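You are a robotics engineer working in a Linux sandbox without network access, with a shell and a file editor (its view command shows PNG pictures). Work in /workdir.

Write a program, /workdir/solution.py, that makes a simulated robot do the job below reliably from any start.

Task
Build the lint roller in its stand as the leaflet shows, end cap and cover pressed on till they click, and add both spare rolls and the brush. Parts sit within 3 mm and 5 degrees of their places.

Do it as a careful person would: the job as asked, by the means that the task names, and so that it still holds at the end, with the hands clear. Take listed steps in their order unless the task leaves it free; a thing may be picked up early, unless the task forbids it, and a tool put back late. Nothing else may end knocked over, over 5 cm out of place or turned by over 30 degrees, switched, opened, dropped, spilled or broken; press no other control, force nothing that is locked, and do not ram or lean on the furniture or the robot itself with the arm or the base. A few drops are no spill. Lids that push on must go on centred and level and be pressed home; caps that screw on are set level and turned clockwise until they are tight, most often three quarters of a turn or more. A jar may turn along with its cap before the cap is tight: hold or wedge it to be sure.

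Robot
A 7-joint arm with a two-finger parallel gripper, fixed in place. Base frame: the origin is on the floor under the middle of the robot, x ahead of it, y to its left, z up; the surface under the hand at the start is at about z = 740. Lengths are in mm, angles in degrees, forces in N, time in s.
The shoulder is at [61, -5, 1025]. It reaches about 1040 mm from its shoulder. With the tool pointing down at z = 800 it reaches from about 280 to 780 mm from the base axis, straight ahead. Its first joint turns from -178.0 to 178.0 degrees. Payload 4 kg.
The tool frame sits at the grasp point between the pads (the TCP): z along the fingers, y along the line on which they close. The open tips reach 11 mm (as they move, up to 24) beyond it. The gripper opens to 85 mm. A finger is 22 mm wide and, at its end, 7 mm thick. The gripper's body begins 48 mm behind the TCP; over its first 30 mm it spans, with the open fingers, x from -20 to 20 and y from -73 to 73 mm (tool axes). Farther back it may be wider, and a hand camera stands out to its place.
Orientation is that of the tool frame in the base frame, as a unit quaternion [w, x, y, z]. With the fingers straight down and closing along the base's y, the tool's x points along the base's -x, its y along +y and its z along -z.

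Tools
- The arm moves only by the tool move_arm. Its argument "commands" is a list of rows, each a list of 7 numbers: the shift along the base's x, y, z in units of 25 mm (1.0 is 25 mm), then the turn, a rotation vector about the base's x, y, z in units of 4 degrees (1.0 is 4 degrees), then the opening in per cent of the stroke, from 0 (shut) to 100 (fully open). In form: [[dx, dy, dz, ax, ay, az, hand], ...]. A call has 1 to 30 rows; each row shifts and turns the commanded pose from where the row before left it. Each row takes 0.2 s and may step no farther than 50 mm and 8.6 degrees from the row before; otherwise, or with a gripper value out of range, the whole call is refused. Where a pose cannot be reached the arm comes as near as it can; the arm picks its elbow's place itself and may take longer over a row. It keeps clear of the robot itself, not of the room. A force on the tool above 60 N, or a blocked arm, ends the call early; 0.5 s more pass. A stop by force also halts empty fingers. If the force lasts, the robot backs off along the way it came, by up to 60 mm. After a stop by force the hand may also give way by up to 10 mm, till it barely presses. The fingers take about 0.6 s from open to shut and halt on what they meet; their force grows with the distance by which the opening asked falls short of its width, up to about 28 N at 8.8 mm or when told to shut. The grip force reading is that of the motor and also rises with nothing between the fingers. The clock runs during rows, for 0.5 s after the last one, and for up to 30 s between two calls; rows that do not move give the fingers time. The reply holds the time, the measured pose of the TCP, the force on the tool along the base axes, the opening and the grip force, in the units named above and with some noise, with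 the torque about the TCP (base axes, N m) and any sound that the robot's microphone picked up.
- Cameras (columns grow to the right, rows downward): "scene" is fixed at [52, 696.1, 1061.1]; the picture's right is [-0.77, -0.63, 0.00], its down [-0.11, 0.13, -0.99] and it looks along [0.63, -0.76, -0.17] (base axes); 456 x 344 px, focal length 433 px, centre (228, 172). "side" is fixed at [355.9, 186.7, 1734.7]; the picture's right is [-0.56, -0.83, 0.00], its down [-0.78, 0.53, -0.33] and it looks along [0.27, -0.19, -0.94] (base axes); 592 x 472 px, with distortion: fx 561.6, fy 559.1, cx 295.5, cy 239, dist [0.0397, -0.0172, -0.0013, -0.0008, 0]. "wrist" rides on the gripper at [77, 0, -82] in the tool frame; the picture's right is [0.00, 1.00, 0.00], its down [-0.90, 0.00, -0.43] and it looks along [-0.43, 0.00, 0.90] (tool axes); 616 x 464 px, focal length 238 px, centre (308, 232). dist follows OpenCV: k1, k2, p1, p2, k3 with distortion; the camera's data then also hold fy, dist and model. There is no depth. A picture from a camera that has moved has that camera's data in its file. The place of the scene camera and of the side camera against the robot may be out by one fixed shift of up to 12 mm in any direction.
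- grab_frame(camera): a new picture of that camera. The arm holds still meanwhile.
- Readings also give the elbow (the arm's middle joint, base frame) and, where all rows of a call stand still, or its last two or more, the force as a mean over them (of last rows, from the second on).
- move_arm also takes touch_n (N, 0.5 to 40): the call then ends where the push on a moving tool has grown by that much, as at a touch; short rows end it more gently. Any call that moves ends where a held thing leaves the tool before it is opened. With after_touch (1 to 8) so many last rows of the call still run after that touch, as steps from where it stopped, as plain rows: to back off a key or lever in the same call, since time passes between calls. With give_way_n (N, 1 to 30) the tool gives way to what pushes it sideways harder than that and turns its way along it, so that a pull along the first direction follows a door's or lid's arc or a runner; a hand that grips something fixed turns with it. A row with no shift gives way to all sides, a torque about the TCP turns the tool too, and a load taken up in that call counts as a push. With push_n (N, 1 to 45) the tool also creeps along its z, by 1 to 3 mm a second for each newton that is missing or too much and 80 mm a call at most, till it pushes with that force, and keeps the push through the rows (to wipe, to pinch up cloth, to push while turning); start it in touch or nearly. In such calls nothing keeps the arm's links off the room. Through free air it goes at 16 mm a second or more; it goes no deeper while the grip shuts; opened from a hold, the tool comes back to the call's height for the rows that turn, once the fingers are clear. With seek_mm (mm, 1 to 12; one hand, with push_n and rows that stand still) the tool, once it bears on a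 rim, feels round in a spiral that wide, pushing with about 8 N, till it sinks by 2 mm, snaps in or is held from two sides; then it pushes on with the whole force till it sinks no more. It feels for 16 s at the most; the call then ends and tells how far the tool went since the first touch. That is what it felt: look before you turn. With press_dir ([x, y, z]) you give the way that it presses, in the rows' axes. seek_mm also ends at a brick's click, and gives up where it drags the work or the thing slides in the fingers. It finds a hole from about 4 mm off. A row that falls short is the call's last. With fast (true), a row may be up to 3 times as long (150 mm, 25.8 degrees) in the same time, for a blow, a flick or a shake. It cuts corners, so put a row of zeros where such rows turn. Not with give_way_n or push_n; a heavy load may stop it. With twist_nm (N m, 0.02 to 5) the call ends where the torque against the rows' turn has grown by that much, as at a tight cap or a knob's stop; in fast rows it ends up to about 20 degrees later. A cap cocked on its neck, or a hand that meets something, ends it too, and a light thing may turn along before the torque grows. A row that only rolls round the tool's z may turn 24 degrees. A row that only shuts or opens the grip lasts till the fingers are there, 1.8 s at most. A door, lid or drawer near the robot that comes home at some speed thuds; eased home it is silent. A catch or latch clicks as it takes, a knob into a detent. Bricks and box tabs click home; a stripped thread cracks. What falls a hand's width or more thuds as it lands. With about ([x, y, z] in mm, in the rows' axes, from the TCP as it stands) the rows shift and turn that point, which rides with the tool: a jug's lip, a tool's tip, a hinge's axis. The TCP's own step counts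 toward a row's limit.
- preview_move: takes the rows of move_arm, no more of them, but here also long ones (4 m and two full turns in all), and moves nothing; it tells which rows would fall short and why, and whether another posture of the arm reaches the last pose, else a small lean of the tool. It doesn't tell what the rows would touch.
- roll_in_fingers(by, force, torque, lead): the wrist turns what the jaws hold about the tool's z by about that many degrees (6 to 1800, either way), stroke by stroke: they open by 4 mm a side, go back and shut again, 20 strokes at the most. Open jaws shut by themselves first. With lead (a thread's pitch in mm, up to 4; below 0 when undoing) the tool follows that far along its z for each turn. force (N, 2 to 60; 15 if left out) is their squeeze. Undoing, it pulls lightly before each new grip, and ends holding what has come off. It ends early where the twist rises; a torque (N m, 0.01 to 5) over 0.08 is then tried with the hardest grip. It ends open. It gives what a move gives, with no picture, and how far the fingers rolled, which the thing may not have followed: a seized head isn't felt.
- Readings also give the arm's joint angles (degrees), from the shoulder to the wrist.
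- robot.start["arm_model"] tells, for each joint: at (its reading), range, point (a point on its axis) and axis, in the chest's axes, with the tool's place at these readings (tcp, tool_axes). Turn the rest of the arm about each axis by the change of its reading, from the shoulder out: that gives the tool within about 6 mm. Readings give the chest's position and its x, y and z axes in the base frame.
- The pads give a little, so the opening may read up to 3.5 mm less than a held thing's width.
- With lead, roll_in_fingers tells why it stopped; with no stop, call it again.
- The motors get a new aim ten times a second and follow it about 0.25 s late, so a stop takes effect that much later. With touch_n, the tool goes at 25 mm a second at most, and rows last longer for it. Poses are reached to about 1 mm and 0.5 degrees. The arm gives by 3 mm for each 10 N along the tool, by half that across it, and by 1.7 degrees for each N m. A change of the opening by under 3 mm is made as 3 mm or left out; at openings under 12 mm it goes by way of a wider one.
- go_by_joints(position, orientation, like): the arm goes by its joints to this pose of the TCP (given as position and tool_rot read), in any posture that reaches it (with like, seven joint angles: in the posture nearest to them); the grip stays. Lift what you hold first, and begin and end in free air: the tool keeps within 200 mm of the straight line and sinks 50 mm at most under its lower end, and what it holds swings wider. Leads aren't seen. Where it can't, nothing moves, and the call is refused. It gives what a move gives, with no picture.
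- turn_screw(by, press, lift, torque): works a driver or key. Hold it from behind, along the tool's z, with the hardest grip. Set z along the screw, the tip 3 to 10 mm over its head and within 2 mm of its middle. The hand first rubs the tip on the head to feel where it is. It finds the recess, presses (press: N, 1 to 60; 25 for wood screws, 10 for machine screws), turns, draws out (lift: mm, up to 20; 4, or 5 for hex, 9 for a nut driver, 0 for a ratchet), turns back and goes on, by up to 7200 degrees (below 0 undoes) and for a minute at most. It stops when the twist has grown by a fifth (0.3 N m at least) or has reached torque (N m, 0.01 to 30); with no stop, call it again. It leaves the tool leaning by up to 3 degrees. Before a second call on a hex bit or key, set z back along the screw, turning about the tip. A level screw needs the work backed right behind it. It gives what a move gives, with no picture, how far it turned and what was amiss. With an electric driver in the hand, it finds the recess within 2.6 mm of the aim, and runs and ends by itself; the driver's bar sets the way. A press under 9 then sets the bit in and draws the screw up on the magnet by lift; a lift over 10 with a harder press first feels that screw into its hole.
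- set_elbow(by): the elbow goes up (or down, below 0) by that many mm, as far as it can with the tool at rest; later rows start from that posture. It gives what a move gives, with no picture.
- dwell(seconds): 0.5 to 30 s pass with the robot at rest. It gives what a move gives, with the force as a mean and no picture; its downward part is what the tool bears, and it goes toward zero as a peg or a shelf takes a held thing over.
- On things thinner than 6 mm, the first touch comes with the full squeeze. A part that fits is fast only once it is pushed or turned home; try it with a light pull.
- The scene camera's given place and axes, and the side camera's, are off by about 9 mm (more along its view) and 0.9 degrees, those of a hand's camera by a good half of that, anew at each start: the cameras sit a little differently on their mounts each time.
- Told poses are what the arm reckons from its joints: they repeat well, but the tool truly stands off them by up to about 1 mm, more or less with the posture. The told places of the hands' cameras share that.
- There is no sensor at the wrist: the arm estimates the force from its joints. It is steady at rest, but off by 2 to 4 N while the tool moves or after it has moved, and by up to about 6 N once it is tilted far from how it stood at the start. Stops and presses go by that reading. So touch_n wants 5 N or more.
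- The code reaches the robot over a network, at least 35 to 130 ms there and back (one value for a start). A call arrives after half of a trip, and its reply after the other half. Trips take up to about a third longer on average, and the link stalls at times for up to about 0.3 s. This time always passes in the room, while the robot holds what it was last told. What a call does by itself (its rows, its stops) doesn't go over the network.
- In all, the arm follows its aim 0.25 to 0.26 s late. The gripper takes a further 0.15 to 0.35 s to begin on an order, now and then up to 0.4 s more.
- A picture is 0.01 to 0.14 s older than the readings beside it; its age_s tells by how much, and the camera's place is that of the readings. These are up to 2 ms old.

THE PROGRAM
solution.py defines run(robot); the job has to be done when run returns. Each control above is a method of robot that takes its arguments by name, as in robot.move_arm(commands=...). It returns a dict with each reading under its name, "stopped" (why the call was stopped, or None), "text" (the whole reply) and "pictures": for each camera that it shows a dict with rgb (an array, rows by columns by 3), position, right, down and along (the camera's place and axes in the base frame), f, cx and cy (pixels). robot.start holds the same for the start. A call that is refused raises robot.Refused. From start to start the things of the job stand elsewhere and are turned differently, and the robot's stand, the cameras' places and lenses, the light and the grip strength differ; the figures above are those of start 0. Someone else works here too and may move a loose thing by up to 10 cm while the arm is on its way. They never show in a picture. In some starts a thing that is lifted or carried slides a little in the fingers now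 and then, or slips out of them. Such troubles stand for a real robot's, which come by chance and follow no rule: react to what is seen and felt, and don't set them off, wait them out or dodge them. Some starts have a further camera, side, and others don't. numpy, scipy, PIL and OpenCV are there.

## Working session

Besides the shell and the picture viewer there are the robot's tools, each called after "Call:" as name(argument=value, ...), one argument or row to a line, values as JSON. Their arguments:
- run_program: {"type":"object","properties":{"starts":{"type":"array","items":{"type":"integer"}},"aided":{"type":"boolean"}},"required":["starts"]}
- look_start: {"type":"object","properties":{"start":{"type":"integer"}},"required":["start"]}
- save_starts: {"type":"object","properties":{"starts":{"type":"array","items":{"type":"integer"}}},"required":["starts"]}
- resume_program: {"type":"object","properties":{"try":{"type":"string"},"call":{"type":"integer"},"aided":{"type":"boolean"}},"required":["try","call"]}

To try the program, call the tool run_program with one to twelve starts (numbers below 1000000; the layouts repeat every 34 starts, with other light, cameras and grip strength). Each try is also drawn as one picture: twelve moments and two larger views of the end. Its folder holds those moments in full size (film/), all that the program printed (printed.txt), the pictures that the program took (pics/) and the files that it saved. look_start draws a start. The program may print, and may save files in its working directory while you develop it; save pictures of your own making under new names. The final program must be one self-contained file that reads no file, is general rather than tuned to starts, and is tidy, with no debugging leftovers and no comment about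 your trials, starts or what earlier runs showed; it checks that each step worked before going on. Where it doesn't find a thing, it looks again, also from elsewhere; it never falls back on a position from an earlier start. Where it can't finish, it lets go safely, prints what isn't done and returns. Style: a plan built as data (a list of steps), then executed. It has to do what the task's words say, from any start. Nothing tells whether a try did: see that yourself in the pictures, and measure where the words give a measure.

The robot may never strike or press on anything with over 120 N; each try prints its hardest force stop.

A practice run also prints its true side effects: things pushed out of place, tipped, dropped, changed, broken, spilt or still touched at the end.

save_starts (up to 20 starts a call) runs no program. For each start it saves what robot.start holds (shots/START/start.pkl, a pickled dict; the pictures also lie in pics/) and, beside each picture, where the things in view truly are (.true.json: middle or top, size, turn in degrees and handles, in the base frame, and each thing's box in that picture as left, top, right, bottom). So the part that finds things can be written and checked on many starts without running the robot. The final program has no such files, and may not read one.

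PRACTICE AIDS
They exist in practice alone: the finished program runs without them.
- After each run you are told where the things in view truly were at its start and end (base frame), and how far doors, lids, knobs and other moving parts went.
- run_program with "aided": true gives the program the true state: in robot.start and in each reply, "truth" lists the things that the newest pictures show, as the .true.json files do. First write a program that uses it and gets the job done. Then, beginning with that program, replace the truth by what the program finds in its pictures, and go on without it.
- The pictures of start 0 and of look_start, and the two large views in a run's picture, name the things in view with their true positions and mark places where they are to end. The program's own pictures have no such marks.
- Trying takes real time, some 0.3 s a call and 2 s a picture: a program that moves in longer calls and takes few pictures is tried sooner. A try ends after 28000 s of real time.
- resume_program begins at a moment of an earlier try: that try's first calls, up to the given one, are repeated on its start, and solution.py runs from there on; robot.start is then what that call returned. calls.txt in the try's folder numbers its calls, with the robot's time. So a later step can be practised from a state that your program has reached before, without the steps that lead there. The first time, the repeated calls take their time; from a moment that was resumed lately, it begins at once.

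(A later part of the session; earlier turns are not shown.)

```bash
cd /workdir; cat src/c_arm.py src/d_seeing.py
```

```text
# ---------------------------------------------------------------- the arm

class Chain:
    """The arm's kinematics, for many postures at once."""

    def __init__(self, start):
        model = start['arm_model']
        chest = pose(start['chest position'], np.transpose(start['chest axes']))
        self.at, self.limits = np.array(model['at'], float), np.array(model['range'], float) + [5, -5]
        self.points, self.axes = apply(chest, model['point']), unit(model['axis'] @ chest[:3, :3].T)
        self.tool = chest @ pose(model['tcp'], np.transpose(model['tool_axes']))
        self.cross = np.cross(np.eye(3), self.axes[:, None])
        self.shoulder = self.points[1]

    def forward(self, q):
        """Tool poses, and a point and the axis of each joint."""
        angle = np.radians(q - self.at)[..., None, None]
        turns = np.eye(3) + np.sin(angle) * self.cross + (1 - np.cos(angle)) * (self.cross @ self.cross)
        T = np.tile(np.eye(4), (len(q), 1, 1))
        R, t = T[:, :3, :3], T[:, :3, 3]
        points, axes = np.empty((2, len(q), 7, 3))
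        for j in range(7):
            points[:, j], axes[:, j] = R @ self.points[j] + t, R @ self.axes[j]
            R[:] = R @ turns[:, j]
            t[:] = points[:, j] - R @ self.points[j]
        return T @ self.tool, points, axes

    def postures(self, goals):
        """Elbow-up postures for the goals from several ways of holding the wrist, and their shortfalls."""
        seeds = np.array([(0, 35, 0, 75, 0, bend, roll) for bend in (55, -45) for roll in (-115, 0, 115)], float)
        q = np.tile(seeds, (len(goals), 1, 1))
        q[:, :, 0] = self.bearing(goals[:, :3, 3] - 300 * goals[:, :3, 2])[:, None]
        q, short = self.solve(np.repeat(goals, len(seeds), 0), q.reshape(-1, 7), 30)
        return q.reshape(len(goals), -1, 7), short.reshape(len(goals), -1)

    def lifted(self, q, lift, pull):
        """A posture near q with the tool higher up, and drawn in by pull or as far as the arm's length demands."""
        T, joints, _ = self.forward(q[None])
        wrist = joints[0, 5] + lift * UP - self.shoulder
        length = np.linalg.norm(joints[0, [3, 5]] - joints[0, [1, 3]], axis=1).sum() - 20
        inward = max(pull, np.hypot(*wrist[:2]) - np.sqrt(max(length ** 2 - wrist[2] ** 2, 0)))
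        return self.solve(moved(T, lift * UP - inward * unit(wrist * [1, 1, 0])), q)[0][0]

    def bearing(self, points):
        return np.degrees(np.arctan2(points[..., 1] - self.shoulder[1], points[..., 0] - self.shoulder[0]))

    def solve(self, goals, q, rounds=25):
        """Postures near q that reach the goals, and by how many mm they fall short."""
        q = np.array(np.broadcast_to(q, (len(goals), 7)))
        for _ in range(rounds):
            T, points, axes = self.forward(q)
            turned = Rotation.from_matrix(goals[:, :3, :3] @ T[:, :3, :3].transpose(0, 2, 1)).as_rotvec()
            error = np.c_[(goals[:, :3, 3] - T[:, :3, 3]) / 300, turned]
            J = np.concatenate([np.cross(axes, T[:, None, :3, 3] - points) / 300, axes], 2)
            step = np.degrees(J @ np.linalg.solve(J.transpose(0, 2, 1) @ J + 1e-3 * np.eye(6), error[..., None]))[..., 0]
            q = np.clip(q + step / np.maximum(np.abs(step).max(1, keepdims=True) / 25, 1), *self.limits.T)
        return q, np.linalg.norm(error, axis=1) * 300


class Arm:
    """The robot's controls in terms of poses. Every move is reckoned from the measured pose."""

    def __init__(self, robot):
        self.robot, self.chain, self.lens = robot, Chain(robot.start), Lens()
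        self.width, self.clicks, self.holding = STROKE, 0, False
        self.note(robot.start)

    def note(self, reply):
        w, x, y, z = reply['tool_rot']
        self.T = pose(reply['position'], Rotation.from_quat([x, y, z, w]).as_matrix())
        self.q, self.opening = np.array(reply['joint angles'], float), reply['opening']
        self.force, self.stopped = np.array(reply['wrist_force'], float), reply['stopped'] or ''
        self.clicks += any(sound in str(reply.get('heard')) for sound in ('snap', 'click'))
        if self.holding and 'left the tool' in self.stopped:
            self.holding = False
            raise Trouble('the part slipped out of the fingers')

    def step(self, by, turned=np.zeros(3), pace=25.0, **options):
        """Shifts and turns the tool at pace mm a row. Tells whether it went all the way."""
        count = int(max(np.linalg.norm(by) / pace, np.linalg.norm(turned) / 5)) + 1
        row = [*map(float, np.r_[by / 25, turned / 4] / count), float(min(100 * self.width / STROKE, 100))]
        for done in range(0, count, 30):
            self.note(self.robot.move_arm(commands=[row] * min(30, count - done), **options))
            if self.stopped:
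                return False
        return True

    def move(self, goal, **options):
        return self.step(goal[:3, 3] - self.T[:3, 3], rotation_between(self.T, goal), **options)

    def settle(self, goal):
        """Moves to a pose in free air and takes out what error is left."""
        for _ in range(3):
            if self.miss(goal) > 0.35 and not self.move(goal):
                raise Trouble('the hand met something on its way')
        if self.miss(goal) > 3:
            raise Trouble('the arm falls short of a pose')

    def miss(self, goal):
        return max(np.linalg.norm(goal[:3, 3] - self.T[:3, 3]), 1.5 * np.linalg.norm(rotation_between(self.T, goal)))

    def grip(self, width):
        self.width = width
        self.step(np.zeros(3))

    def feel(self, down):
        """Feels round for the way in, and slides on into it."""
        self.note(self.robot.move_arm(commands=[[0.0] * 6 + [100 * self.width / STROKE]] * 3, push_n=8, seek_mm=5,
                                      press_dir=down.tolist()))

    def swing(self, q, splits=2):
        """Goes to a posture by the joints, in pieces short enough to keep to the straight way between postures."""
        pieces = int(np.abs(q - self.q).max() / 75) + 1
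        for posture in np.linspace(self.q, q, pieces + 1)[1:]:
            T = self.chain.forward(posture[None])[0][0]
            x, y, z, w = Rotation.from_matrix(T[:3, :3]).as_quat().tolist()
            try:
                self.note(self.robot.go_by_joints(position=T[:3, 3].tolist(), orientation=[w, x, y, z],
                                                  like=posture.tolist()))
            except self.robot.Refused:
                if not splits:
                    raise Trouble('the arm finds no way to a posture') from None
                self.swing((self.q + posture) / 2, splits - 1)
                self.swing(posture, splits - 1)
            if self.stopped:
                raise Trouble('the arm met something on its way')

    def picture(self):
        picture = self.robot.grab_frame(camera='wrist')['pictures']['wrist']
        self.lens.note(self.T, picture)
        return View(picture, self.lens, self.opening)


# ---------------------------------------------------------------- finding things

def probes(kind):
    """Points just inside a thing, and points round it that some picture should show clear of it."""
    shape = SHAPES[kind]
    if kind == 'leaflet':
        foot = [(x, 10, 8) for x in range(-200, 201, 20)]
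        sides = [(x, 0, z) for x in (-222, 222) for z in range(10, 200, 20)]
        return np.array([(x, 0, z) for x in range(-200, 201, 50) for z in (10, 60, 130)]), np.array(foot + sides)
    if kind == 'stand':
        return skin(shape[:1], 16, -5), skin(shape[:1], 16, 7)
    inner, outer = skin(shape, 11, -2.5), skin(shape, 11, 6.5)
    if kind == 'spool':
        inner = np.vstack([inner[::2], skin([tube(10, 79, 80)], 4)])
    return inner, outer[distance_to(shape, outer) > 6]


class Space:
    """Cells over the bench, and what a set of pictures shows at them."""

    STEP = np.array([4.0, 4.0, 8.0])

    def __init__(self, views, level):
        self.views = views
        eyes = np.array([view.eye[:2] for view in views])
        self.origin = np.r_[eyes.min(0) - 380, level + 4]
        self.size = np.r_[(np.ptp(eyes, axis=0) + 760) // self.STEP[:2], 1].astype(int)
        green = self.colour('bench')[0][0] > 0.4
        green = cv2.morphologyEx(green.astype(np.uint8), cv2.MORPH_OPEN, np.ones((7, 7)))
        if not green.any():
            raise Trouble('the bench is not in sight')
        rim = cv2.convexHull(cv2.findNonZero(green))
        x, y, width, depth = cv2.boundingRect(rim)
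        self.origin += np.array([x - 10, y - 10, 0]) * self.STEP
        self.size = np.array([width + 20, depth + 20, 34])
        self.bench = cv2.fillConvexPoly(np.zeros(self.size[1::-1], np.uint8), rim - [x - 10, y - 10], 1) > 0

    def gather(self, images):
        """For each cell, the mean and the least of the images at the pixels that show it."""
        count, total = np.zeros((2, *self.size[::-1]), np.uint16)
        least = np.full(self.size[::-1], 255, np.uint8)
        for view, image in zip(self.views, images):
            coded = ((image * 254 + 1) * view.room).astype(np.uint8)
            camera = np.r_[np.c_[np.diag(view.focal), view.centre], [[0, 0, 1]]] @ inv(view.T)[:3]
            cells = camera @ pose(self.origin, np.diag(self.STEP))
            ahead = cells[2, 0] * np.arange(self.size[0]) + cells[2, 1] * np.arange(self.size[1])[:, None]
            for k in range(self.size[2]):
                plane = np.c_[cells[:, :2], cells[:, 3] + k * cells[:, 2]]
                layer = cv2.warpPerspective(coded, plane, tuple(self.size[:2]),
                                            flags=cv2.WARP_INVERSE_MAP | cv2.INTER_NEAREST) * (ahead > -plane[2, 2])
                count[k] += layer > 0
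                total[k] += layer
                np.minimum(least[k], layer - np.uint8(1), out=least[k])
        return (total - count) / np.maximum(count * np.float32(254), 508), least * (count > 0) / np.float32(254)

    def colour(self, name):
        return self.gather(view.colour(name) for view in self.views)

    def index(self, points):
        """Flat cell offsets of points that are given from a spot on the bench."""
        cells = np.maximum(np.round((points - [0, 0, 4]) / self.STEP), [-1e9, -1e9, 0]).astype(int)
        return cells @ [1, self.size[0], self.size[0] * self.size[1]]

    def footprints(self, things):
        image = np.zeros(self.size[1::-1], np.uint8)
        for thing in things:
            cells = (apply(thing.T, skin(thing.shape[:1], 10)) - self.origin) / self.STEP
            cv2.fillConvexPoly(image, cv2.convexHull(cells[:, :2].round().astype(np.int32)), 1)
        return image > 0

    def search(self, kind, known):
        """For each way of resting, likely things of a kind with their scores, best first.

        A thing is likely where its colour fills it in all pictures, and ends at its skin.
        """
        mean, least = self.colour(COLOURS[kind])
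        mean = (3 * mean + least) / 4
        inner, outer = probes(kind)
        allowed = self.bench & ~self.footprints(known)
        if kind in ('leaflet', 'stand'):
            allowed[::2], allowed[:, ::2] = False, False
        for rest in RESTS[kind]:
            base = at_rest(kind, rest).T
            step = 360 if kind in ROUND and not rest[1] else {'leaflet': 3, 'stand': 5}.get(kind, 12)
            core = self.index(apply(base, inner.mean(0)) * UP)
            cells = np.flatnonzero(allowed)
            cells = cells[mean.take(cells + core) > (0.1 if kind in ('roll', 'spool') else 0.35)]
            best, yaws = np.zeros((2, allowed.size))
            for yaw in range(0, 360, step):
                T = turn('z', yaw) @ base
                around = apply(T, outer)
                filled = mean.take(cells[:, None] + self.index(apply(T, inner)), mode='clip').mean(1)
                spilt = least.take(cells[:, None] + self.index(around[around[:, 2] > 0]), mode='clip').mean(1)
                score = filled * (1 - spilt) ** 2
                better = score > best[cells]
                best[cells[better]], yaws[cells[better]] = score[better], yaw
            peaks = np.flatnonzero(best == ndimage.maximum_filter(best.reshape(allowed.shape), 7).ravel().clip(0.2))
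            peaks = peaks[np.argsort(-best[peaks])]
            spots = np.c_[peaks % self.size[0], peaks // self.size[0], 0 * peaks] * self.STEP + self.origin - 4 * UP
            yield [(best[c], Thing(kind, shift(*spot) @ turn('z', yaws[c]) @ base)) for c, spot in zip(peaks, spots)]


# ---------------------------------------------------------------- measuring things

ON_BENCH = (30, 30, 0.01, 0.01, 0.01, 30)
LEAST_RATING = dict(cover=0.8, leaflet=1.0)


def edges_of(things, views, others, reach):
    """For each view that shows the things: the view, contour points, and their misfit."""
    for view in views:
        points, tangents = map(np.vstack, zip(*(view.contour_of(thing, [*things, *others]) for thing in things)))
        if len(points) >= 8:
            offset, weight, gain = view.misfit(points, tangents, reach)
            yield view, points, offset, weight * min(1, 30 / len(points)) / 0.4 ** 2, gain


def refine(things, views, others, play=ON_BENCH, frame=None, reaches=(6, 4, 3, 2, 2)):
    """Shifts and turns the things as one until their contours lie on edges; play is how far is likely, in frame."""
    frame = shift(*things[0].middle) if frame is None else frame
    local, total = [inv(frame) @ thing.T for thing in things], np.zeros(6)
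    for reach in reaches:
        rows = [(twist_gain(gain, points, frame[:3, 3]) @ np.kron(np.eye(2), frame[:3, :3]), offset, weight)
                for _, points, offset, weight, gain in edges_of(things, views, others, reach)]
        if rows:
            total += robust_step(*map(np.concatenate, zip(*rows)), max(reach / 5, 0.5), 1 / np.square(play), -total)
        for thing, T in zip(things, local):
            thing.T = frame @ twist(total) @ T


Match = namedtuple('Match', 'seen colour edges')


def match(thing, views, others):
    """How much of a thing the views can show, the share of that in its colour, and the share of its contour on edges."""
    others = [other for other in others if other is not thing]
    points = thing.skin(9 if thing.length < 200 else 30, -2.5)
    values = np.concatenate([view.sample(view.colour(COLOURS[thing.kind]), view.project(points))
                             [view.in_sight(points, others)] for view in views])
    hits = [(np.abs(offset) < 0.9) * weight / (min(1, 30 / len(offset)) / 0.4 ** 2)
            for _, _, offset, weight, _ in edges_of([thing], views, others, 2.5)]
    return Match(len(values) / len(points), values.mean() if len(values) else 0.0,
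                 np.concatenate(hits).mean() if hits else 0.0)


def open_end_first(cover, views):
    """Evidence that a cover is the right way round: through its open end one sees a single wall, so less tint."""
    disc, evidence = skin([tube(r, 0, 0) for r in (6, 12, 18)], 5), 0.0
    for view in views:
        bench, tinted = view.colour('bench'), view.colour('tinted')
        for sign, z in ((1, 0), (-1, cover.length)):
            ray = apply(inv(cover.T), view.eye) - z * UP
            slant = min(abs(ray[2]) / np.hypot(*ray[:2]), 0.9)
            end, body = (view.project(apply(cover.T, disc + (z + sign * d) * UP)) for d in (0, 50 * slant + 5))
            usable = view.sample(bench, end) * view.sample(bench, body)
            step = np.clip(view.sample(tinted, body) - view.sample(tinted, end), -0.16, 0.16)
            evidence += sign * (usable * step).mean() * slant * (300 / np.linalg.norm(ray)) ** 2
    return evidence


def flipped(thing):
    """The same thing end over end."""
    return Thing(thing.kind, thing.T @ shift(z=thing.length) @ turn('y', 180))


def best_views(thing, views, count=6):
    points = thing.skin(25)
    return sorted(views, key=lambda view: -view.shows(points).mean() / np.linalg.norm(view.eye - thing.middle))[:count]


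def find(space, kind, known, count=1):
    """Up to count things of a kind that rest on the bench apart from the known ones."""
    rated, guesses = [], []
    for likely in space.search(kind, known):
        guesses += itertools.islice((pair for pair in likely if not any(map(pair[1].overlaps, known))), count + 2)
    for score, guess in guesses:
        views = best_views(guess, space.views)
        others = {'stand': [turn('z', 180)], 'cover': [shift(z=z) for z in (-9, 9) if lean_of(guess.T) > 45]}
        for change in [np.eye(4), *others.get(kind, [])]:
            thing = Thing(kind, guess.T @ change)
            refine([thing], views, known)
            seen, colour, edges = match(thing, views, known)
            if seen > 1 and score + edges > LEAST_RATING.get(kind, 1.15):
                rated.append((score + edges, thing))
    found = []
    for _, thing in sorted(rated, key=lambda pair: -pair[0]):
        if len(found) < count and not any(map(thing.overlaps, found)):
            found.append(flipped(thing) if kind == 'cover' and open_end_first(thing, space.views) < 0 else thing)
    return found


def pad_contour():
    """Points and tangents, in tool axes, on the edges of the wide open finger pads."""
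    rows = []
    for side in (1, -1):
        inner, outer = side * 42.94, side * 49.43
        rows += [(x, y, z, 0, 0, 1) for x, y in ((-11.06, inner), (11.06, outer)) for z in np.linspace(-21, 5.4, 14)]
        rows += [(x, inner, 11.77, 1, 0, 0) for x in np.linspace(-5.7, 5.7, 8)]
        rows += [(9.15, y, 10.52, 0, 1, 0) for y in inner + (outer - inner) * np.linspace(0.2, 0.8, 6)]
    return np.hsplit(np.array(rows), 2)


def hand_view(views):
    """A view in which the room is blurred away and the open fingers stay sharp."""
    view = copy.copy(views[0])
    view.contrast = np.int16(np.median([v.contrast for v in views], 0, overwrite_input=True))
    return view


def place_camera(lens, view):
    """Finds roughly where the camera sits on the hand, from where the finger pads appear."""
    points, tangents = pad_contour()
    lens.error = np.eye(4)
    pixels, normals = view.trace(apply(view.tool, points), tangents @ view.tool[:3, :3].T)
    slope = [cv2.Sobel(np.float32(view.contrast.mean(2)), cv2.CV_32F, *order) for order in ((1, 0), (0, 1))]
    slope = cv2.GaussianBlur(np.dstack(slope), (0, 0), 1.0)
    offsets, scores = np.mgrid[-21:21.1:1.5, -12:12.1:0.8, -12:12.1:0.8].reshape(3, -1).T[:, ::-1], []
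    for batch in np.array_split(offsets, 30):
        local = apply(inv(lens.mount), points) - batch[:, None]
        across = (view.sample(slope, local[..., :2] / local[..., 2:] * view.focal + view.centre) * normals).sum(2)
        scores.append(np.sqrt(np.abs(across)).sum(1))
    lens.error = shift(*offsets[np.argmax(np.concatenate(scores))])


def calibrate(lens, hand, views, things):
    """Fits the camera's mount, the things and the height of the bench together. Gives the change in that height."""
    pads, tangents = pad_contour()
    rise = 0.0
    for reach in (8, 6, 4, 3, 2, 2):
        points = apply(hand.tool, pads)
        offset, weight, gain = hand.misfit(points, tangents @ hand.tool[:3, :3].T, min(reach, 3))
        rows = [(None, hand, points, offset, weight / 0.4 ** 2, gain)]
        rows += [(k, *row) for k, thing in enumerate(things) for row in edges_of([thing], views, things, reach)]
        blocks = []
        for k, view, points, offset, weight, gain in rows:
            J = np.zeros((len(points), 7 + 3 * len(things)))
            J[:, :6] = -twist_gain(gain, points, view.eye) @ np.kron(np.eye(2), view.T[:3, :3])
            if k is not None:
                J[:, [7 + 3 * k, 8 + 3 * k, 6, 9 + 3 * k]] = twist_gain(gain, points, things[k].middle)[:, [0, 1, 2, 5]]
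            blocks.append((J, offset, weight))
        stiffness = np.full(7 + 3 * len(things), 0.3)
        step = robust_step(*map(np.concatenate, zip(*blocks)), max(reach / 5, 0.4), stiffness, 0 * stiffness)
        lens.error = lens.error @ twist(step[:6])
        rise += step[6]
        for thing, (x, y, yaw) in zip(things, step[7:].reshape(-1, 3)):
            thing.T = shift(*thing.middle) @ twist([x, y, step[6], 0, 0, yaw]) @ shift(*-thing.middle) @ thing.T
    return rise
```

```bash
cd /workdir; cat src/e_bench.py src/f_planning.py; cat dev/log.py dev/rec.py dev/sv.py dev/show.py
```

```text
# ---------------------------------------------------------------- the bench

class Clutter:
    """Whatever else stands on the bench: the cells that no picture shows empty, piled up from its top."""

    def __init__(self, space, things):
        covered = [(view, view.silhouettes(things, 3)) for view in space.views]
        solid = space.gather(np.maximum(1 - view.colour('bench'), known) for view, known in covered)[0] > 0.9
        strange = space.gather((1 - view.colour('bench')) * (1 - known) for view, known in covered)[0] > 0.3
        filled = solid & strange & ndimage.binary_erosion(space.bench, iterations=3)
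        filled[0] = ndimage.binary_opening(filled[0], np.ones((3, 3)))
        for k in range(1, len(filled)):
            filled[k] &= filled[k - 1]
        self.standing, self.inland = (
            np.argwhere(ndimage.binary_erosion(cells, iterations=margin))[:, ::-1] * space.STEP[:2] + space.origin[:2]
            for cells, margin in ((filled[0], 3), (space.bench, 18)))
        self.origin, self.filled = space.origin, filled
        flat = np.array([cv2.distanceTransform(np.uint8(~layer), cv2.DIST_L2, 0) for layer in filled]).clip(0, 200)
        flat, heights = flat * np.float32(Space.STEP[0]), np.float32(Space.STEP[2] * np.arange(len(filled)))
        self.gap = np.array([np.hypot(flat, heights[:, None, None] - z).min(0) for z in heights])

    def distance(self, points):
        cells = ((points - self.origin) / Space.STEP).reshape(-1, 3).T[::-1]
        gap = ndimage.map_coordinates(self.gap, cells, order=1, mode='nearest')
        return (gap + np.maximum(cells[0] - len(self.gap) + 1, 0) * Space.STEP[2]).reshape(points.shape[:-1])


class Bench:
    """What is where: the stand with the parts built into it, the loose things, and the clutter."""

    def __init__(self, arm):
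        self.arm, self.level, self.surveys = arm, TABLE, 0
        self.stand, self.built, self.loose, self.clutter, self.palette = None, [], [], None, None

    @property
    def things(self):
        return [*filter(None, [self.stand]), *self.built, *self.loose]

    def spare(self, kind):
        return [thing for thing in self.loose if thing.kind == kind]

    def seat(self, step):
        base = next(thing for thing in self.things if thing.kind == step.on)
        return base.T @ shift(*step.seat)

    def overlook(self, bearing, radius, tilt):
        """Takes a picture from high over the bench."""
        chain = self.arm.chain
        goal = (shift(*chain.shoulder[:2], TABLE + 320) @ turn('z', bearing) @ shift(radius) @ turn('y', -tilt) @ DOWNWARD)
        self.arm.swing(chain.solve(goal[None], [bearing, 20, 0, 85, 0, 45, 0], 40)[0][0])
        return self.arm.picture()

    def sweep(self):
        """Pictures along the bench to both of its ends, each time from somewhat other places."""
        arm, views, bearings = self.arm, [], []
        phase = self.surveys * 0.382 % 1
        self.surveys += 1
        arm.step(UP * max(TABLE + 320 - arm.T[2, 3], 0))
        arm.grip(STROKE)
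        first = arm.chain.bearing(arm.T[:3, 3]) + 18 * phase
        for way in (np.arange(first, -100, -18), np.arange(first + 18, 110, 18)):
            with suppress(Trouble):
                for bearing in way:
                    views.append(self.overlook(bearing, 420 + 40 * phase, 28))
                    Palette(views).paint(views[-1])
                    if views[-1].colour('bench')[:, 270:346].mean() < 0.06:
                        break
                    bearings.append(bearing)
        for bearing in sorted(bearings)[:0:-1]:
            with suppress(Trouble):
                views.append(self.overlook(bearing - 9, 630 - 50 * phase, 20))
        if len(views) < 3:
            raise Trouble('the arm finds no way to look over the bench')
        return views

    def paint(self, views):
        for view in views:
            view.mask_hand()
        self.palette = Palette(views)
        for view in views:
            self.palette.paint(view)
        return Space(views, self.level)

    def survey(self):
        """Looks over the whole bench: finds the stand, how far the plan has come, and the parts still to go."""
        views, lens = self.sweep(), self.arm.lens
        if not lens.calibrated:
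            hand = hand_view(views)
            place_camera(lens, hand)
            space = self.paint(views)
            marks = next(space.search('roll', []))[:3] + next(space.search('handle', []))[:1]
            self.level = TABLE + calibrate(lens, hand, views, [thing for score, thing in marks if score > 0.6])
        space = self.paint(views)
        self.loose = find(space, 'leaflet', [])
        self.find_stand(space)
        wanted = [step.kind for step in PLAN[len(self.built):]]
        for kind in SHAPES:
            if kind in wanted:
                self.loose += find(space, kind, self.things, wanted.count(kind))
        if lens.calibrated and wanted and len(self.spare(wanted[0])) < wanted.count(wanted[0]):
            self.confirm(PLAN[len(self.built)], best_views(self.stand, views))
        if not lens.calibrated:
            self.level += calibrate(lens, hand, views, [t for t in self.things if t.kind not in ('leaflet', 'cover')])
            lens.calibrated = len(self.loose) >= len(wanted) - 2
        self.clutter = Clutter(space, self.things)
        return views

    def find_stand(self, space):
        if self.stand:
            with suppress(Trouble):
                return self.measure_build(best_views(self.stand, space.views))
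        found = find(space, 'stand', self.loose)
        if not found:
            raise Trouble('the stand is not to be seen')
        self.stand = self.stand or found[0]
        self.move_stand(found[0].T)
        self.measure_build(best_views(self.stand, space.views))

    def move_stand(self, T):
        change = T @ inv(self.stand.T)
        for thing in (self.stand, *self.built):
            thing.T = change @ thing.T

    def measure_build(self, views):
        """Measures where the stand is and how the roller leans in it, if the views show enough of them."""
        stand, others = copy.copy(self.stand), self.things[1:]
        refine([stand], views, others, (3, 3, 0.1, 0.01, 0.01, 2))
        seen, _, edges = match(stand, views, others)
        if seen < 0.15:
            return
        if edges < 0.5:
            raise Trouble('the stand is not where it was')
        self.move_stand(stand.T)
        roller = [part for part, step in zip(self.built, PLAN) if 'handle' in (step.kind, step.on)]
        if roller:
            refine(roller, views, self.things, (0.15, 0.15, 0.01, 0.3, 0.3, 0.01), roller[0].T @ shift(z=15))

    def confirm(self, step, views):
        """Counts the step's part as built in if the pictures show it in its seat."""
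        part = Thing(step.kind, self.seat(step))
        refine([part], views, self.things, (0.5, 0.5, 0.5, 0.5, 0.5, 0.3), part.T, (8, 6, 4, 3, 2))
        seated = (match(part, views, self.things).edges > 0.5
                  and np.linalg.norm(part.middle - apply(self.seat(step), UP * part.length / 2)) < 5)
        if seated:
            self.built.append(part if step.kind == 'handle' else Thing(step.kind, self.seat(step)))
        return seated

    def look(self):
        view = self.arm.picture()
        self.palette.paint(view)
        return view

    def measure(self, part, view):
        """Measures a loose part anew from close by."""
        again = copy.copy(part)
        others = [thing for thing in self.things if thing is not part]
        refine([again], [view], others, (2, 2, 0.01, 0.01, 0.01, 2), reaches=(8, 6, 4, 3, 2, 2))
        seen, colour, edges = match(again, [view], others)
        if seen > 0.1 and colour + edges < (0.5 if part.kind == 'cover' else 0.9):
            raise Trouble(f'the {part.kind} is not where it was')
        part.T = again.T

    def check(self, view, load=None):
        """Makes sure that what the view shows of the bench is as it was."""
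        for thing in self.loose:
            if thing is not load and thing.kind != 'leaflet':
                seen, colour, edges = match(thing, [view], self.things)
                if seen > 0.6 and colour < 0.3 and edges < 0.35:
                    raise Trouble(f'the {thing.kind} has been moved')
        feet = np.c_[self.clutter.standing, np.full(len(self.clutter.standing), self.level + 4)]
        pixels = view.project(feet[np.linalg.norm(feet - self.arm.T[:3, 3], axis=1) < 300])
        if view.sample(view.colour('bench'), pixels).sum() > 60:
            raise Trouble('something on the bench has been moved')


# ---------------------------------------------------------------- planning

# Where on its axis each part is held, and the opening that is asked for to hold it.
# A roll is held lightly: squeezed oval, it would bind on its post.
HOLDS = dict(handle=(135, 0), spool=(66, 0), roll=(68, 40.5), cap=(11, 0), cover=(75, 51), brush=(95, 0))
TILTS = (-75, -60, -45, -30, -15, 0, 10, 20, 30, 40, 50, 62, 75, 88)
STAND_OFF, NEAR, LIFT, HOVER, PLAY = 120.0, 40.0, 70.0, 14.0, 18.0

# Grip.T is the tool in the part's axes; a Station is a grip's pose, spun about the part's axis, with its postures.
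Grip = namedtuple('Grip', 'T width opening cost')
Station = namedtuple('Station', 'cost grip part spin tool clear raised')


def grips_for(part, tilts, opening=0.0):
    """Ways to hold a part, with the tool tilted off its axis and the finger tips kept off the bench."""
    height = HOLDS[part.kind][0]
    half = next(s.half for s in part.shape if s.z0 < height < s.z1)
    room = apply(part.T, UP * height)[2] - part.skin(8)[:, 2].min() - 2.5
    ideal = 10 if lean_of(part.T) < 45 else 55
    bites = [20] if room > 25 else [min(room, 20), min(room, 20) - 3]
    for side, tilt, bite in itertools.product([0] if part.kind in ROUND else [0, 90], tilts, bites):
        width = 2 * half[0 if side else 1]
        T = shift(z=height) @ turn('z', side) @ turn('y', -tilt) @ DOWNWARD @ shift(z=bite - finger_tip(width))
        cost = 0.2 * abs(abs(tilt) - ideal) + 4 * (tilt < 0) + 6 * (tilt > 65) + bites[0] - bite
        yield Grip(T, width, max(width + PLAY, opening), cost)


def way_out(tool):
    """The direction in which the open hand leaves a part: half way between up and straight back."""
    return unit(UP - tool[..., :3, 2])


def carried(poses, balls):
    centres = balls[:, :3] @ poses[..., :3, :3].swapaxes(-1, -2) + poses[..., None, :3, 3]
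    return np.concatenate([centres, np.broadcast_to(balls[:, 3:], (*centres.shape[:-1], 1))], -1)


def strain(q):
    """How poorly a posture suits fine straight moves: wrist or elbow straight, joints near their ends."""
    swivel, elbow, twisted, wrist, roll = np.moveaxis(np.abs(q[..., 2:]), -1, 0)
    return (12 * ramp(wrist, 22, 6) + 25 * ramp(elbow, 32, 8) + 15 * ramp(wrist, 100, 112) + 15 * ramp(elbow, 130, 140)
            + 15 * ramp(np.maximum(roll, twisted), 135, 170) + 0.03 * (swivel + twisted + roll))


class Planner:
    """Chooses grips and ways that keep the arm clear of everything on the bench."""

    def __init__(self, arm, bench):
        self.arm, self.chain, self.bench = arm, arm.chain, bench

    def gaps(self, balls, things):
        """Least distances of sets of balls from the bench top, from the clutter and from each of the things."""
        centres, radii = balls[..., :3], balls[..., 3]
        gaps = [centres[..., 2] - self.bench.level + 3 * (radii < 4), self.bench.clutter.distance(centres) + 2]
        for thing in things:
            gap = np.linalg.norm(centres - thing.middle, axis=-1) - thing.radius
            near = gap - radii < 30
            gap[near] = thing.distance(centres[near])
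            gaps.append(gap)
        return np.stack([(gap - radii).min(-1) for gap in gaps], -1)

    def forearm(self, q):
        joints = self.chain.forward(q)[1]
        centres = np.linspace(joints[:, 3], joints[:, 5], 6, axis=1)
        return np.concatenate([centres, np.full((*centres.shape[:2], 1), 52)], -1)

    def stations(self, part, poses, grip, rise, others, before):
        """The best way to have the grip on the part at one of the poses, coming from a posture before; or None.

        The open hand has to come and go along its way out, and the shut one to rise straight up.
        """
        spins = range(0, 360, 15 if part.kind in ROUND else 180)
        options = [(T, spin) for T in poses for spin in spins]
        tools = np.array([T @ turn('z', spin) @ grip.T for T, spin in options])
        keep = np.flatnonzero(tools[:, 2, 2] < 0.05)
        gaps = np.full((len(tools), 2 + len(others)), np.inf)
        opened, shut = hand_balls(grip.opening), hand_balls(grip.width)
        outward, upward = way_out(tools), np.tile(UP, (len(tools), 1))
        for balls, ways, lengths in ((opened, outward, np.arange(0, STAND_OFF + 1, 24)),
                                     (shut, upward, np.linspace(0, rise, 4))):
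            for length in lengths:
                swept = carried(moved(tools[keep], length * ways[keep]), balls)
                gaps[keep] = np.minimum(gaps[keep], self.gaps(swept, others))
                keep = keep[gaps[keep].min(1) > 3]
        if not len(keep) or (distance_to(part.shape, apply(grip.T, opened[:, :3])) - opened[:, 3]).min() < 3:
            return None
        q, short = self.chain.postures(tools[keep])
        index = np.repeat(keep, q.shape[1])[short.ravel() < 1]
        q = q[short < 1]
        if not len(q):
            return None
        clear, far = self.chain.solve(moved(tools[index], STAND_OFF * outward[index]), q, 12)
        raised, high = self.chain.solve(moved(tools[index], rise * UP), q, 12)
        strains = np.max([strain(k) for k in (q, clear, raised)], 0)
        turned = np.maximum(np.abs(clear - q), np.abs(raised - q)).max(1)
        cost = (60 * np.exp(-gaps[index] / 6).sum(1) + strains + 30 * ramp(turned, 35, 70)
                + 0.04 * np.abs(q - before).max(1)
                + 1e3 * ((np.maximum(far, high) > 1) | (self.gaps(self.forearm(q), others).min(1) < 10)))
        k = np.argmin(cost)
        if cost[k] < 1e3:
            return Station(cost[k], grip, *options[index[k]], tools[index[k]], clear[k], raised[k])

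    def transfer(self, part, starts, goals, rise, grips):
        """The best pair of stations that takes the part from a start to a goal in one grip, with its cost."""
        others = [thing for thing in self.bench.things if thing is not part]
        picks = filter(None, (self.stations(part, starts, grip, LIFT, others, self.arm.q) for grip in grips))
        best = np.inf, None, None
        for pick in sorted(picks, key=lambda pick: pick.cost + pick.grip.cost):
            if pick.cost + pick.grip.cost < best[0]:
                place = self.stations(part, goals, pick.grip, rise, others, pick.raised)
                if place and pick.cost + pick.grip.cost + place.cost < best[0]:
                    best = pick.cost + pick.grip.cost + place.cost, pick, place
        return best

    def build_in(self, part, step):
        either_end = part.kind in ('spool', 'roll') and lean_of(part.T) > 45
        starts = [part.T, flipped(part).T][:1 + either_end]
        return self.transfer(part, starts, [self.bench.seat(step)], step.entry + HOVER, grips_for(part, TILTS))

    def park(self, part):
        """A transfer to a free spot, for a part that cannot be built in from where and how it is."""
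        height = HOLDS[part.kind][0]
        point, spot = apply(part.T, UP * height), self.free_spot(part)
        starts, tilts, opening = [part.T], TILTS, 0.0
        if lean_of(part.T) > 45:
            starts = [shift(*point) @ turn('z', skew) @ shift(*-point) @ part.T for skew in (0, -13, 13, -26, 26)]
            tilts, opening = range(30, 151, 12), STROKE
        lowered = moved(part.T, np.r_[-part.middle[:2], 0])
        goals = [shift(*spot[:2]) @ turn('z', yaw) @ lowered for yaw in range(0, 360, 30 if len(starts) > 1 else 360)]
        return self.transfer(part, starts, goals, LIFT, grips_for(part, tilts, opening))

    def free_spot(self, part):
        """The roomiest spot on the bench within easy reach."""
        spots = np.c_[self.bench.clutter.inland, np.full(len(self.bench.clutter.inland), self.bench.level + 10)]
        others = [thing for thing in self.bench.things if thing is not part]
        room = np.min([self.bench.clutter.distance(spots)] + [thing.distance(spots) for thing in others], 0)
        reach = np.linalg.norm((spots - self.chain.shoulder)[:, :2], axis=1)
        return spots[np.argmax(np.minimum(room, 110) - 0.3 * np.abs(reach - 560).clip(60)
                               - 0.02 * np.linalg.norm(spots - self.bench.stand.middle, axis=1))]

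    def route(self, goal, load=None):
        """Postures to pass on the way to a goal posture: straight there, or over the top of what is in the way."""
        balls, others = hand_balls(self.arm.opening), [thing for thing in self.bench.things if thing is not load]
        if load:
            points = apply(inv(self.arm.T), load.skin(12))
            balls = np.vstack([balls, np.c_[points, np.full(len(points), 4.0)]])
        ends = np.array([self.arm.q, goal])
        tools = self.chain.forward(ends)[0]

        def clearance(q):
            path = self.chain.forward(q)[0]
            return self.gaps(np.concatenate([carried(path, balls), self.forearm(q)], 1), others).min(1), path[:, :3, 3]

        def clear(a, b, margin):
            """Whether the way between two postures keeps the margin, or near the ends half of the gap there."""
            gaps, path = clearance(np.linspace(a, b, int(np.abs(b - a).max() / 1.5) + 2))
            off_ends = np.linalg.norm(path[:, None] - tools[:, :3, 3], axis=2)
            return (gaps > (near_ends + 0.007 * margin * off_ends).min(1).clip(None, margin)).all()

        end_gaps, ladders = clearance(ends)[0], []
        near_ends = np.minimum(end_gaps / 2, end_gaps - 2)
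        for q in ends:
            rungs = [(lift * (1 + pull), self.chain.lifted(q, lift, pull * lift))
                     for lift, pull in itertools.product((50, 110, 180, 260), (0, 0.6))]
            ladders.append([(0, q)] + [rung for rung in rungs if clear(q, rung[1], 8)])
        for margin in (28, 16, 8):
            for (_, a), (_, b) in sorted(itertools.product(*ladders), key=lambda pair: pair[0][0] + pair[1][0]):
                if clear(a, b, margin):
                    return [a, b, goal]
        raise Trouble('no clear way for the arm')

    def travel(self, goal, load=None):
        for posture in self.route(goal, load):
            if np.abs(posture - self.arm.q).max() > 0.7:
                self.arm.swing(posture)
import time as _t
np.set_printoptions(precision=2,suppress=True,linewidth=200)
_L=open('log.txt','w'); _B=[None]
def _log(*a):
    b=_B[0]; print('%3d'%(b.arm.robot.n if b else 0),*a,file=_L,flush=True)
_NAMES={'roller stand':'stand','roller handle':'handle','spool':'spool','sticky roll':'roll','end cap':'cap','roller cover':'cover','clothes brush':'brush'}
def _tr(t):
    tr=[x for x in (_B[0].arm.robot.truth or []) if _NAMES.get(x['name'])==t.kind]
    if not tr: return ''
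    x=min(tr,key=lambda x:np.linalg.norm(x['centre']-t.middle)); return 'est-true %s tilt %s/%.1f'%(t.middle-x['centre'],x.get('tilt'),lean_of(t.T))
def _wrap(cls,name,after,before=None):
    f=getattr(cls,name)
    def g(self,*a,**k):
        s=before(self,*a,**k) if before else None
        try: r=f(self,*a,**k)
        except Trouble as e: _log(name,'TROUBLE',e); raise
        after(self,r,s,*a,**k); return r
    setattr(cls,name,g)
def _m(t,v): return 'm %.2f %.2f %.2f'%tuple(match(t,v,_B[0].bench.things))
def _d(A,B): return '%s %s'%(B[:3,3]-A[:3,3],rotation_between(A,B))
_i=Builder.__init__
def _init(self,robot): _B[0]=self; _i(self,robot)
Builder.__init__=_init
_wrap(Bench,'survey',lambda s,r,_:_log('survey',len(r),'level %.1f'%s.level,len(s.built),' '.join('%s(%.0f,%.0f,%.0f)'%(t.kind[:4],*t.middle[:2],lean_of(t.T)) for t in [s.stand]+s.loose)))
_wrap(Bench,'measure',lambda s,r,T,p,v:_log('  measure',p.kind,_d(T,p.T),_m(p,[v]),_tr(p)),lambda s,p,v:p.T)
_wrap(Bench,'measure_build',lambda s,r,T,v:_log('  build',_d(T[0],s.stand.T),_m(s.stand,v),*(['tip',apply(s.built[0].T,UP*170)-apply(T[1],UP*170),'off',apply(inv(s.stand.T)@s.built[0].T,UP*170)-[-95,0,184],_m(s.built[0],v)] if s.built else [])),lambda s,v:(s.stand.T,s.built and s.built[0].T))
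_wrap(Bench,'confirm',lambda s,r,_,st,v:_log('  confirm',st.kind,r,_m(s.built[-1] if r else Thing(st.kind,s.seat(st)),v),_tr(s.built[-1]) if r else ''))
_wrap(Bench,'check',lambda *a:None)
_oef=open_end_first
def open_end_first(c,v):
    r=_oef(c,v); _log('  open end evidence %.4f'%r); return r
_SN={}
_lk=Bench.look
def _look(self):
    v=_lk(self); b=_B[0]; th=self.things
    _SN[b.arm.robot.n]=dict(things=[(t.kind,t.T.copy()) for t in th],nb=len(self.built),load=b.load and b.load in th and th.index(b.load),in_hand=b.in_hand,lens=copy.deepcopy(self.arm.lens.__dict__),pal=self.palette.__dict__,truth=b.arm.robot.truth,level=self.level,opening=self.arm.opening)
    _pk.dump(_SN,open('snap.pkl','wb')); return v
Bench.look=_look
_wrap(Builder,'measure_load',lambda s,r,H,v:_log('  load',s.load.kind,_d(H[0],s.in_hand),H[1],'->',_m(Thing(s.load.kind,v.tool@np.diag([1,v.opening/45.8 if s.load.kind=='roll' else 1,1,1])@s.in_hand),[v]),_tr(s.load)),lambda s,v:(s.in_hand,'' ))
_wrap(Builder,'pick',lambda s,r,_,p,st:_log('picked',p.kind,'cost %.0f'%st.cost,'tilt %.0f'%(180-lean_of(st.tool)),'op',s.arm.opening,s.arm.q.round()))
_wrap(Builder,'slide_in',lambda s,r,_,st,tool,ax:_log('slid',st.kind,r,_d(tool,s.arm.T),'F',s.arm.force,s.arm.stopped[:50],'clicks',s.arm.clicks,s.arm.q.round()))
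_wrap(Arm,'feel',lambda s,r,T,d:_log('  FEEL',_d(T,s.T),s.stopped),lambda s,d:s.T)
_wrap(Builder,'press_home',lambda s,r,_,p:_log('pressed',p.kind))
_wrap(Builder,'set_down',lambda s,r,_,p:_log('set down'))
_wrap(Builder,'achieve',lambda s,r,t,n,st:_log('== step',n,r,'%.0fs'%(_t.time()-t)),lambda s,n,st:_t.time())
for _n in ('insert','build_in','let_go'): _wrap(Builder,_n,lambda *a:None)
import pickle as _pk, time as _time
class _Rec:
    """dev only: logs every call and reply"""
    def __init__(s, robot):
        s._r=robot; s.Refused=robot.Refused; s.start=robot.start; s._f=open('rec.pkl','wb'); s._put('start',{},robot.start); s.n=0; s.truth=robot.start.get('truth')
    def _put(s,name,kw,r):
        r=dict(r)
        if name=='start': r.pop('pictures')
        elif r.get('pictures'): r['pictures']={k:{**p,'rgb':cv2.imencode('.png',np.asarray(p['rgb']))[1]} for k,p in r['pictures'].items()}
        _pk.dump((name,kw,r),s._f); s._f.flush()
    def __getattr__(s,name):
        def call(**kw):
            try: r=getattr(s._r,name)(**kw)
            except s.Refused as e: s._put(name,kw,dict(refused=str(e))); raise
            s.n+=1; s._put(name,kw,r); s.truth=r.get('truth',s.truth)
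            return r
        return call
_run=run
def run(robot): _run(_Rec(robot))
from replay import *
_c={}
def snap(folder,n):
    if folder not in _c: _c[folder]=(pickle.load(open(f'/workdir/runs/{folder}/snap.pkl','rb')),[r for r in records('/workdir/runs/'+folder) if 'refused' not in r[2]])
    S,recs=_c[folder]; s=S[n]; lens=Lens(); lens.__dict__=s['lens']
    p=recs[n][2]['pictures']['wrist']; p={**p,'rgb':cv2.imdecode(p['rgb'],1)}
    v=View(p,lens,s['opening']); pal=Palette.__new__(Palette); pal.__dict__=s['pal']; pal.paint(v)
    th=[Thing(k,T.copy()) for k,T in s['things']]
    load=th[s['load']] if s['load'] else None
    if load: load.T=v.tool@s['in_hand']
    return v,th,load,s
def fitpic(v,thing,things,z=3,gamma=.7,pad=25,raw=False):
    im=(255*(v.rgb/255.)**gamma).astype(np.uint8); im=cv2.resize(im,None,fx=z,fy=z,interpolation=cv2.INTER_CUBIC)
    P,Tn=v.contour_of(thing,things); off,w,_=v.misfit(P,Tn,2.5); U=v.project(P)
    if not raw:
      for u,o,ww in zip((U+.5)*z,off,w): cv2.circle(im,(int(u[0]),int(u[1])),1,(0,255,0) if abs(o)<.9 and ww>.5 else (255,255,0) if abs(o)<.9 else (255,0,0),-1)
    a=np.maximum(U.min(0)-pad,0).astype(int)*z; b=(U.max(0)+pad).astype(int)*z
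    return im[a[1]:b[1],a[0]:b[0]]
from replay import *
# show.py folder cols scale call...
recs=[r for r in records('/workdir/runs/'+sys.argv[1]) if 'refused' not in r[2]]; ims=[]; names=[]
for n in map(int,sys.argv[4:]):
    name,kw,r=recs[n]
    if name!='grab_frame':
        print(n,name,{k:(v if k!='commands' else (len(v),np.round(v[0],2))) for k,v in kw.items()},r['position'],r['wrist_force'],r['opening'],r['stopped'],r.get('heard')); continue
    im=cv2.imdecode(r['pictures']['wrist']['rgb'],1); ims.append((255*(im/255.)**.7).astype(np.uint8)); names.append(n)
if ims: mont(ims,int(sys.argv[2]),scale=float(sys.argv[3]),names=names)
```

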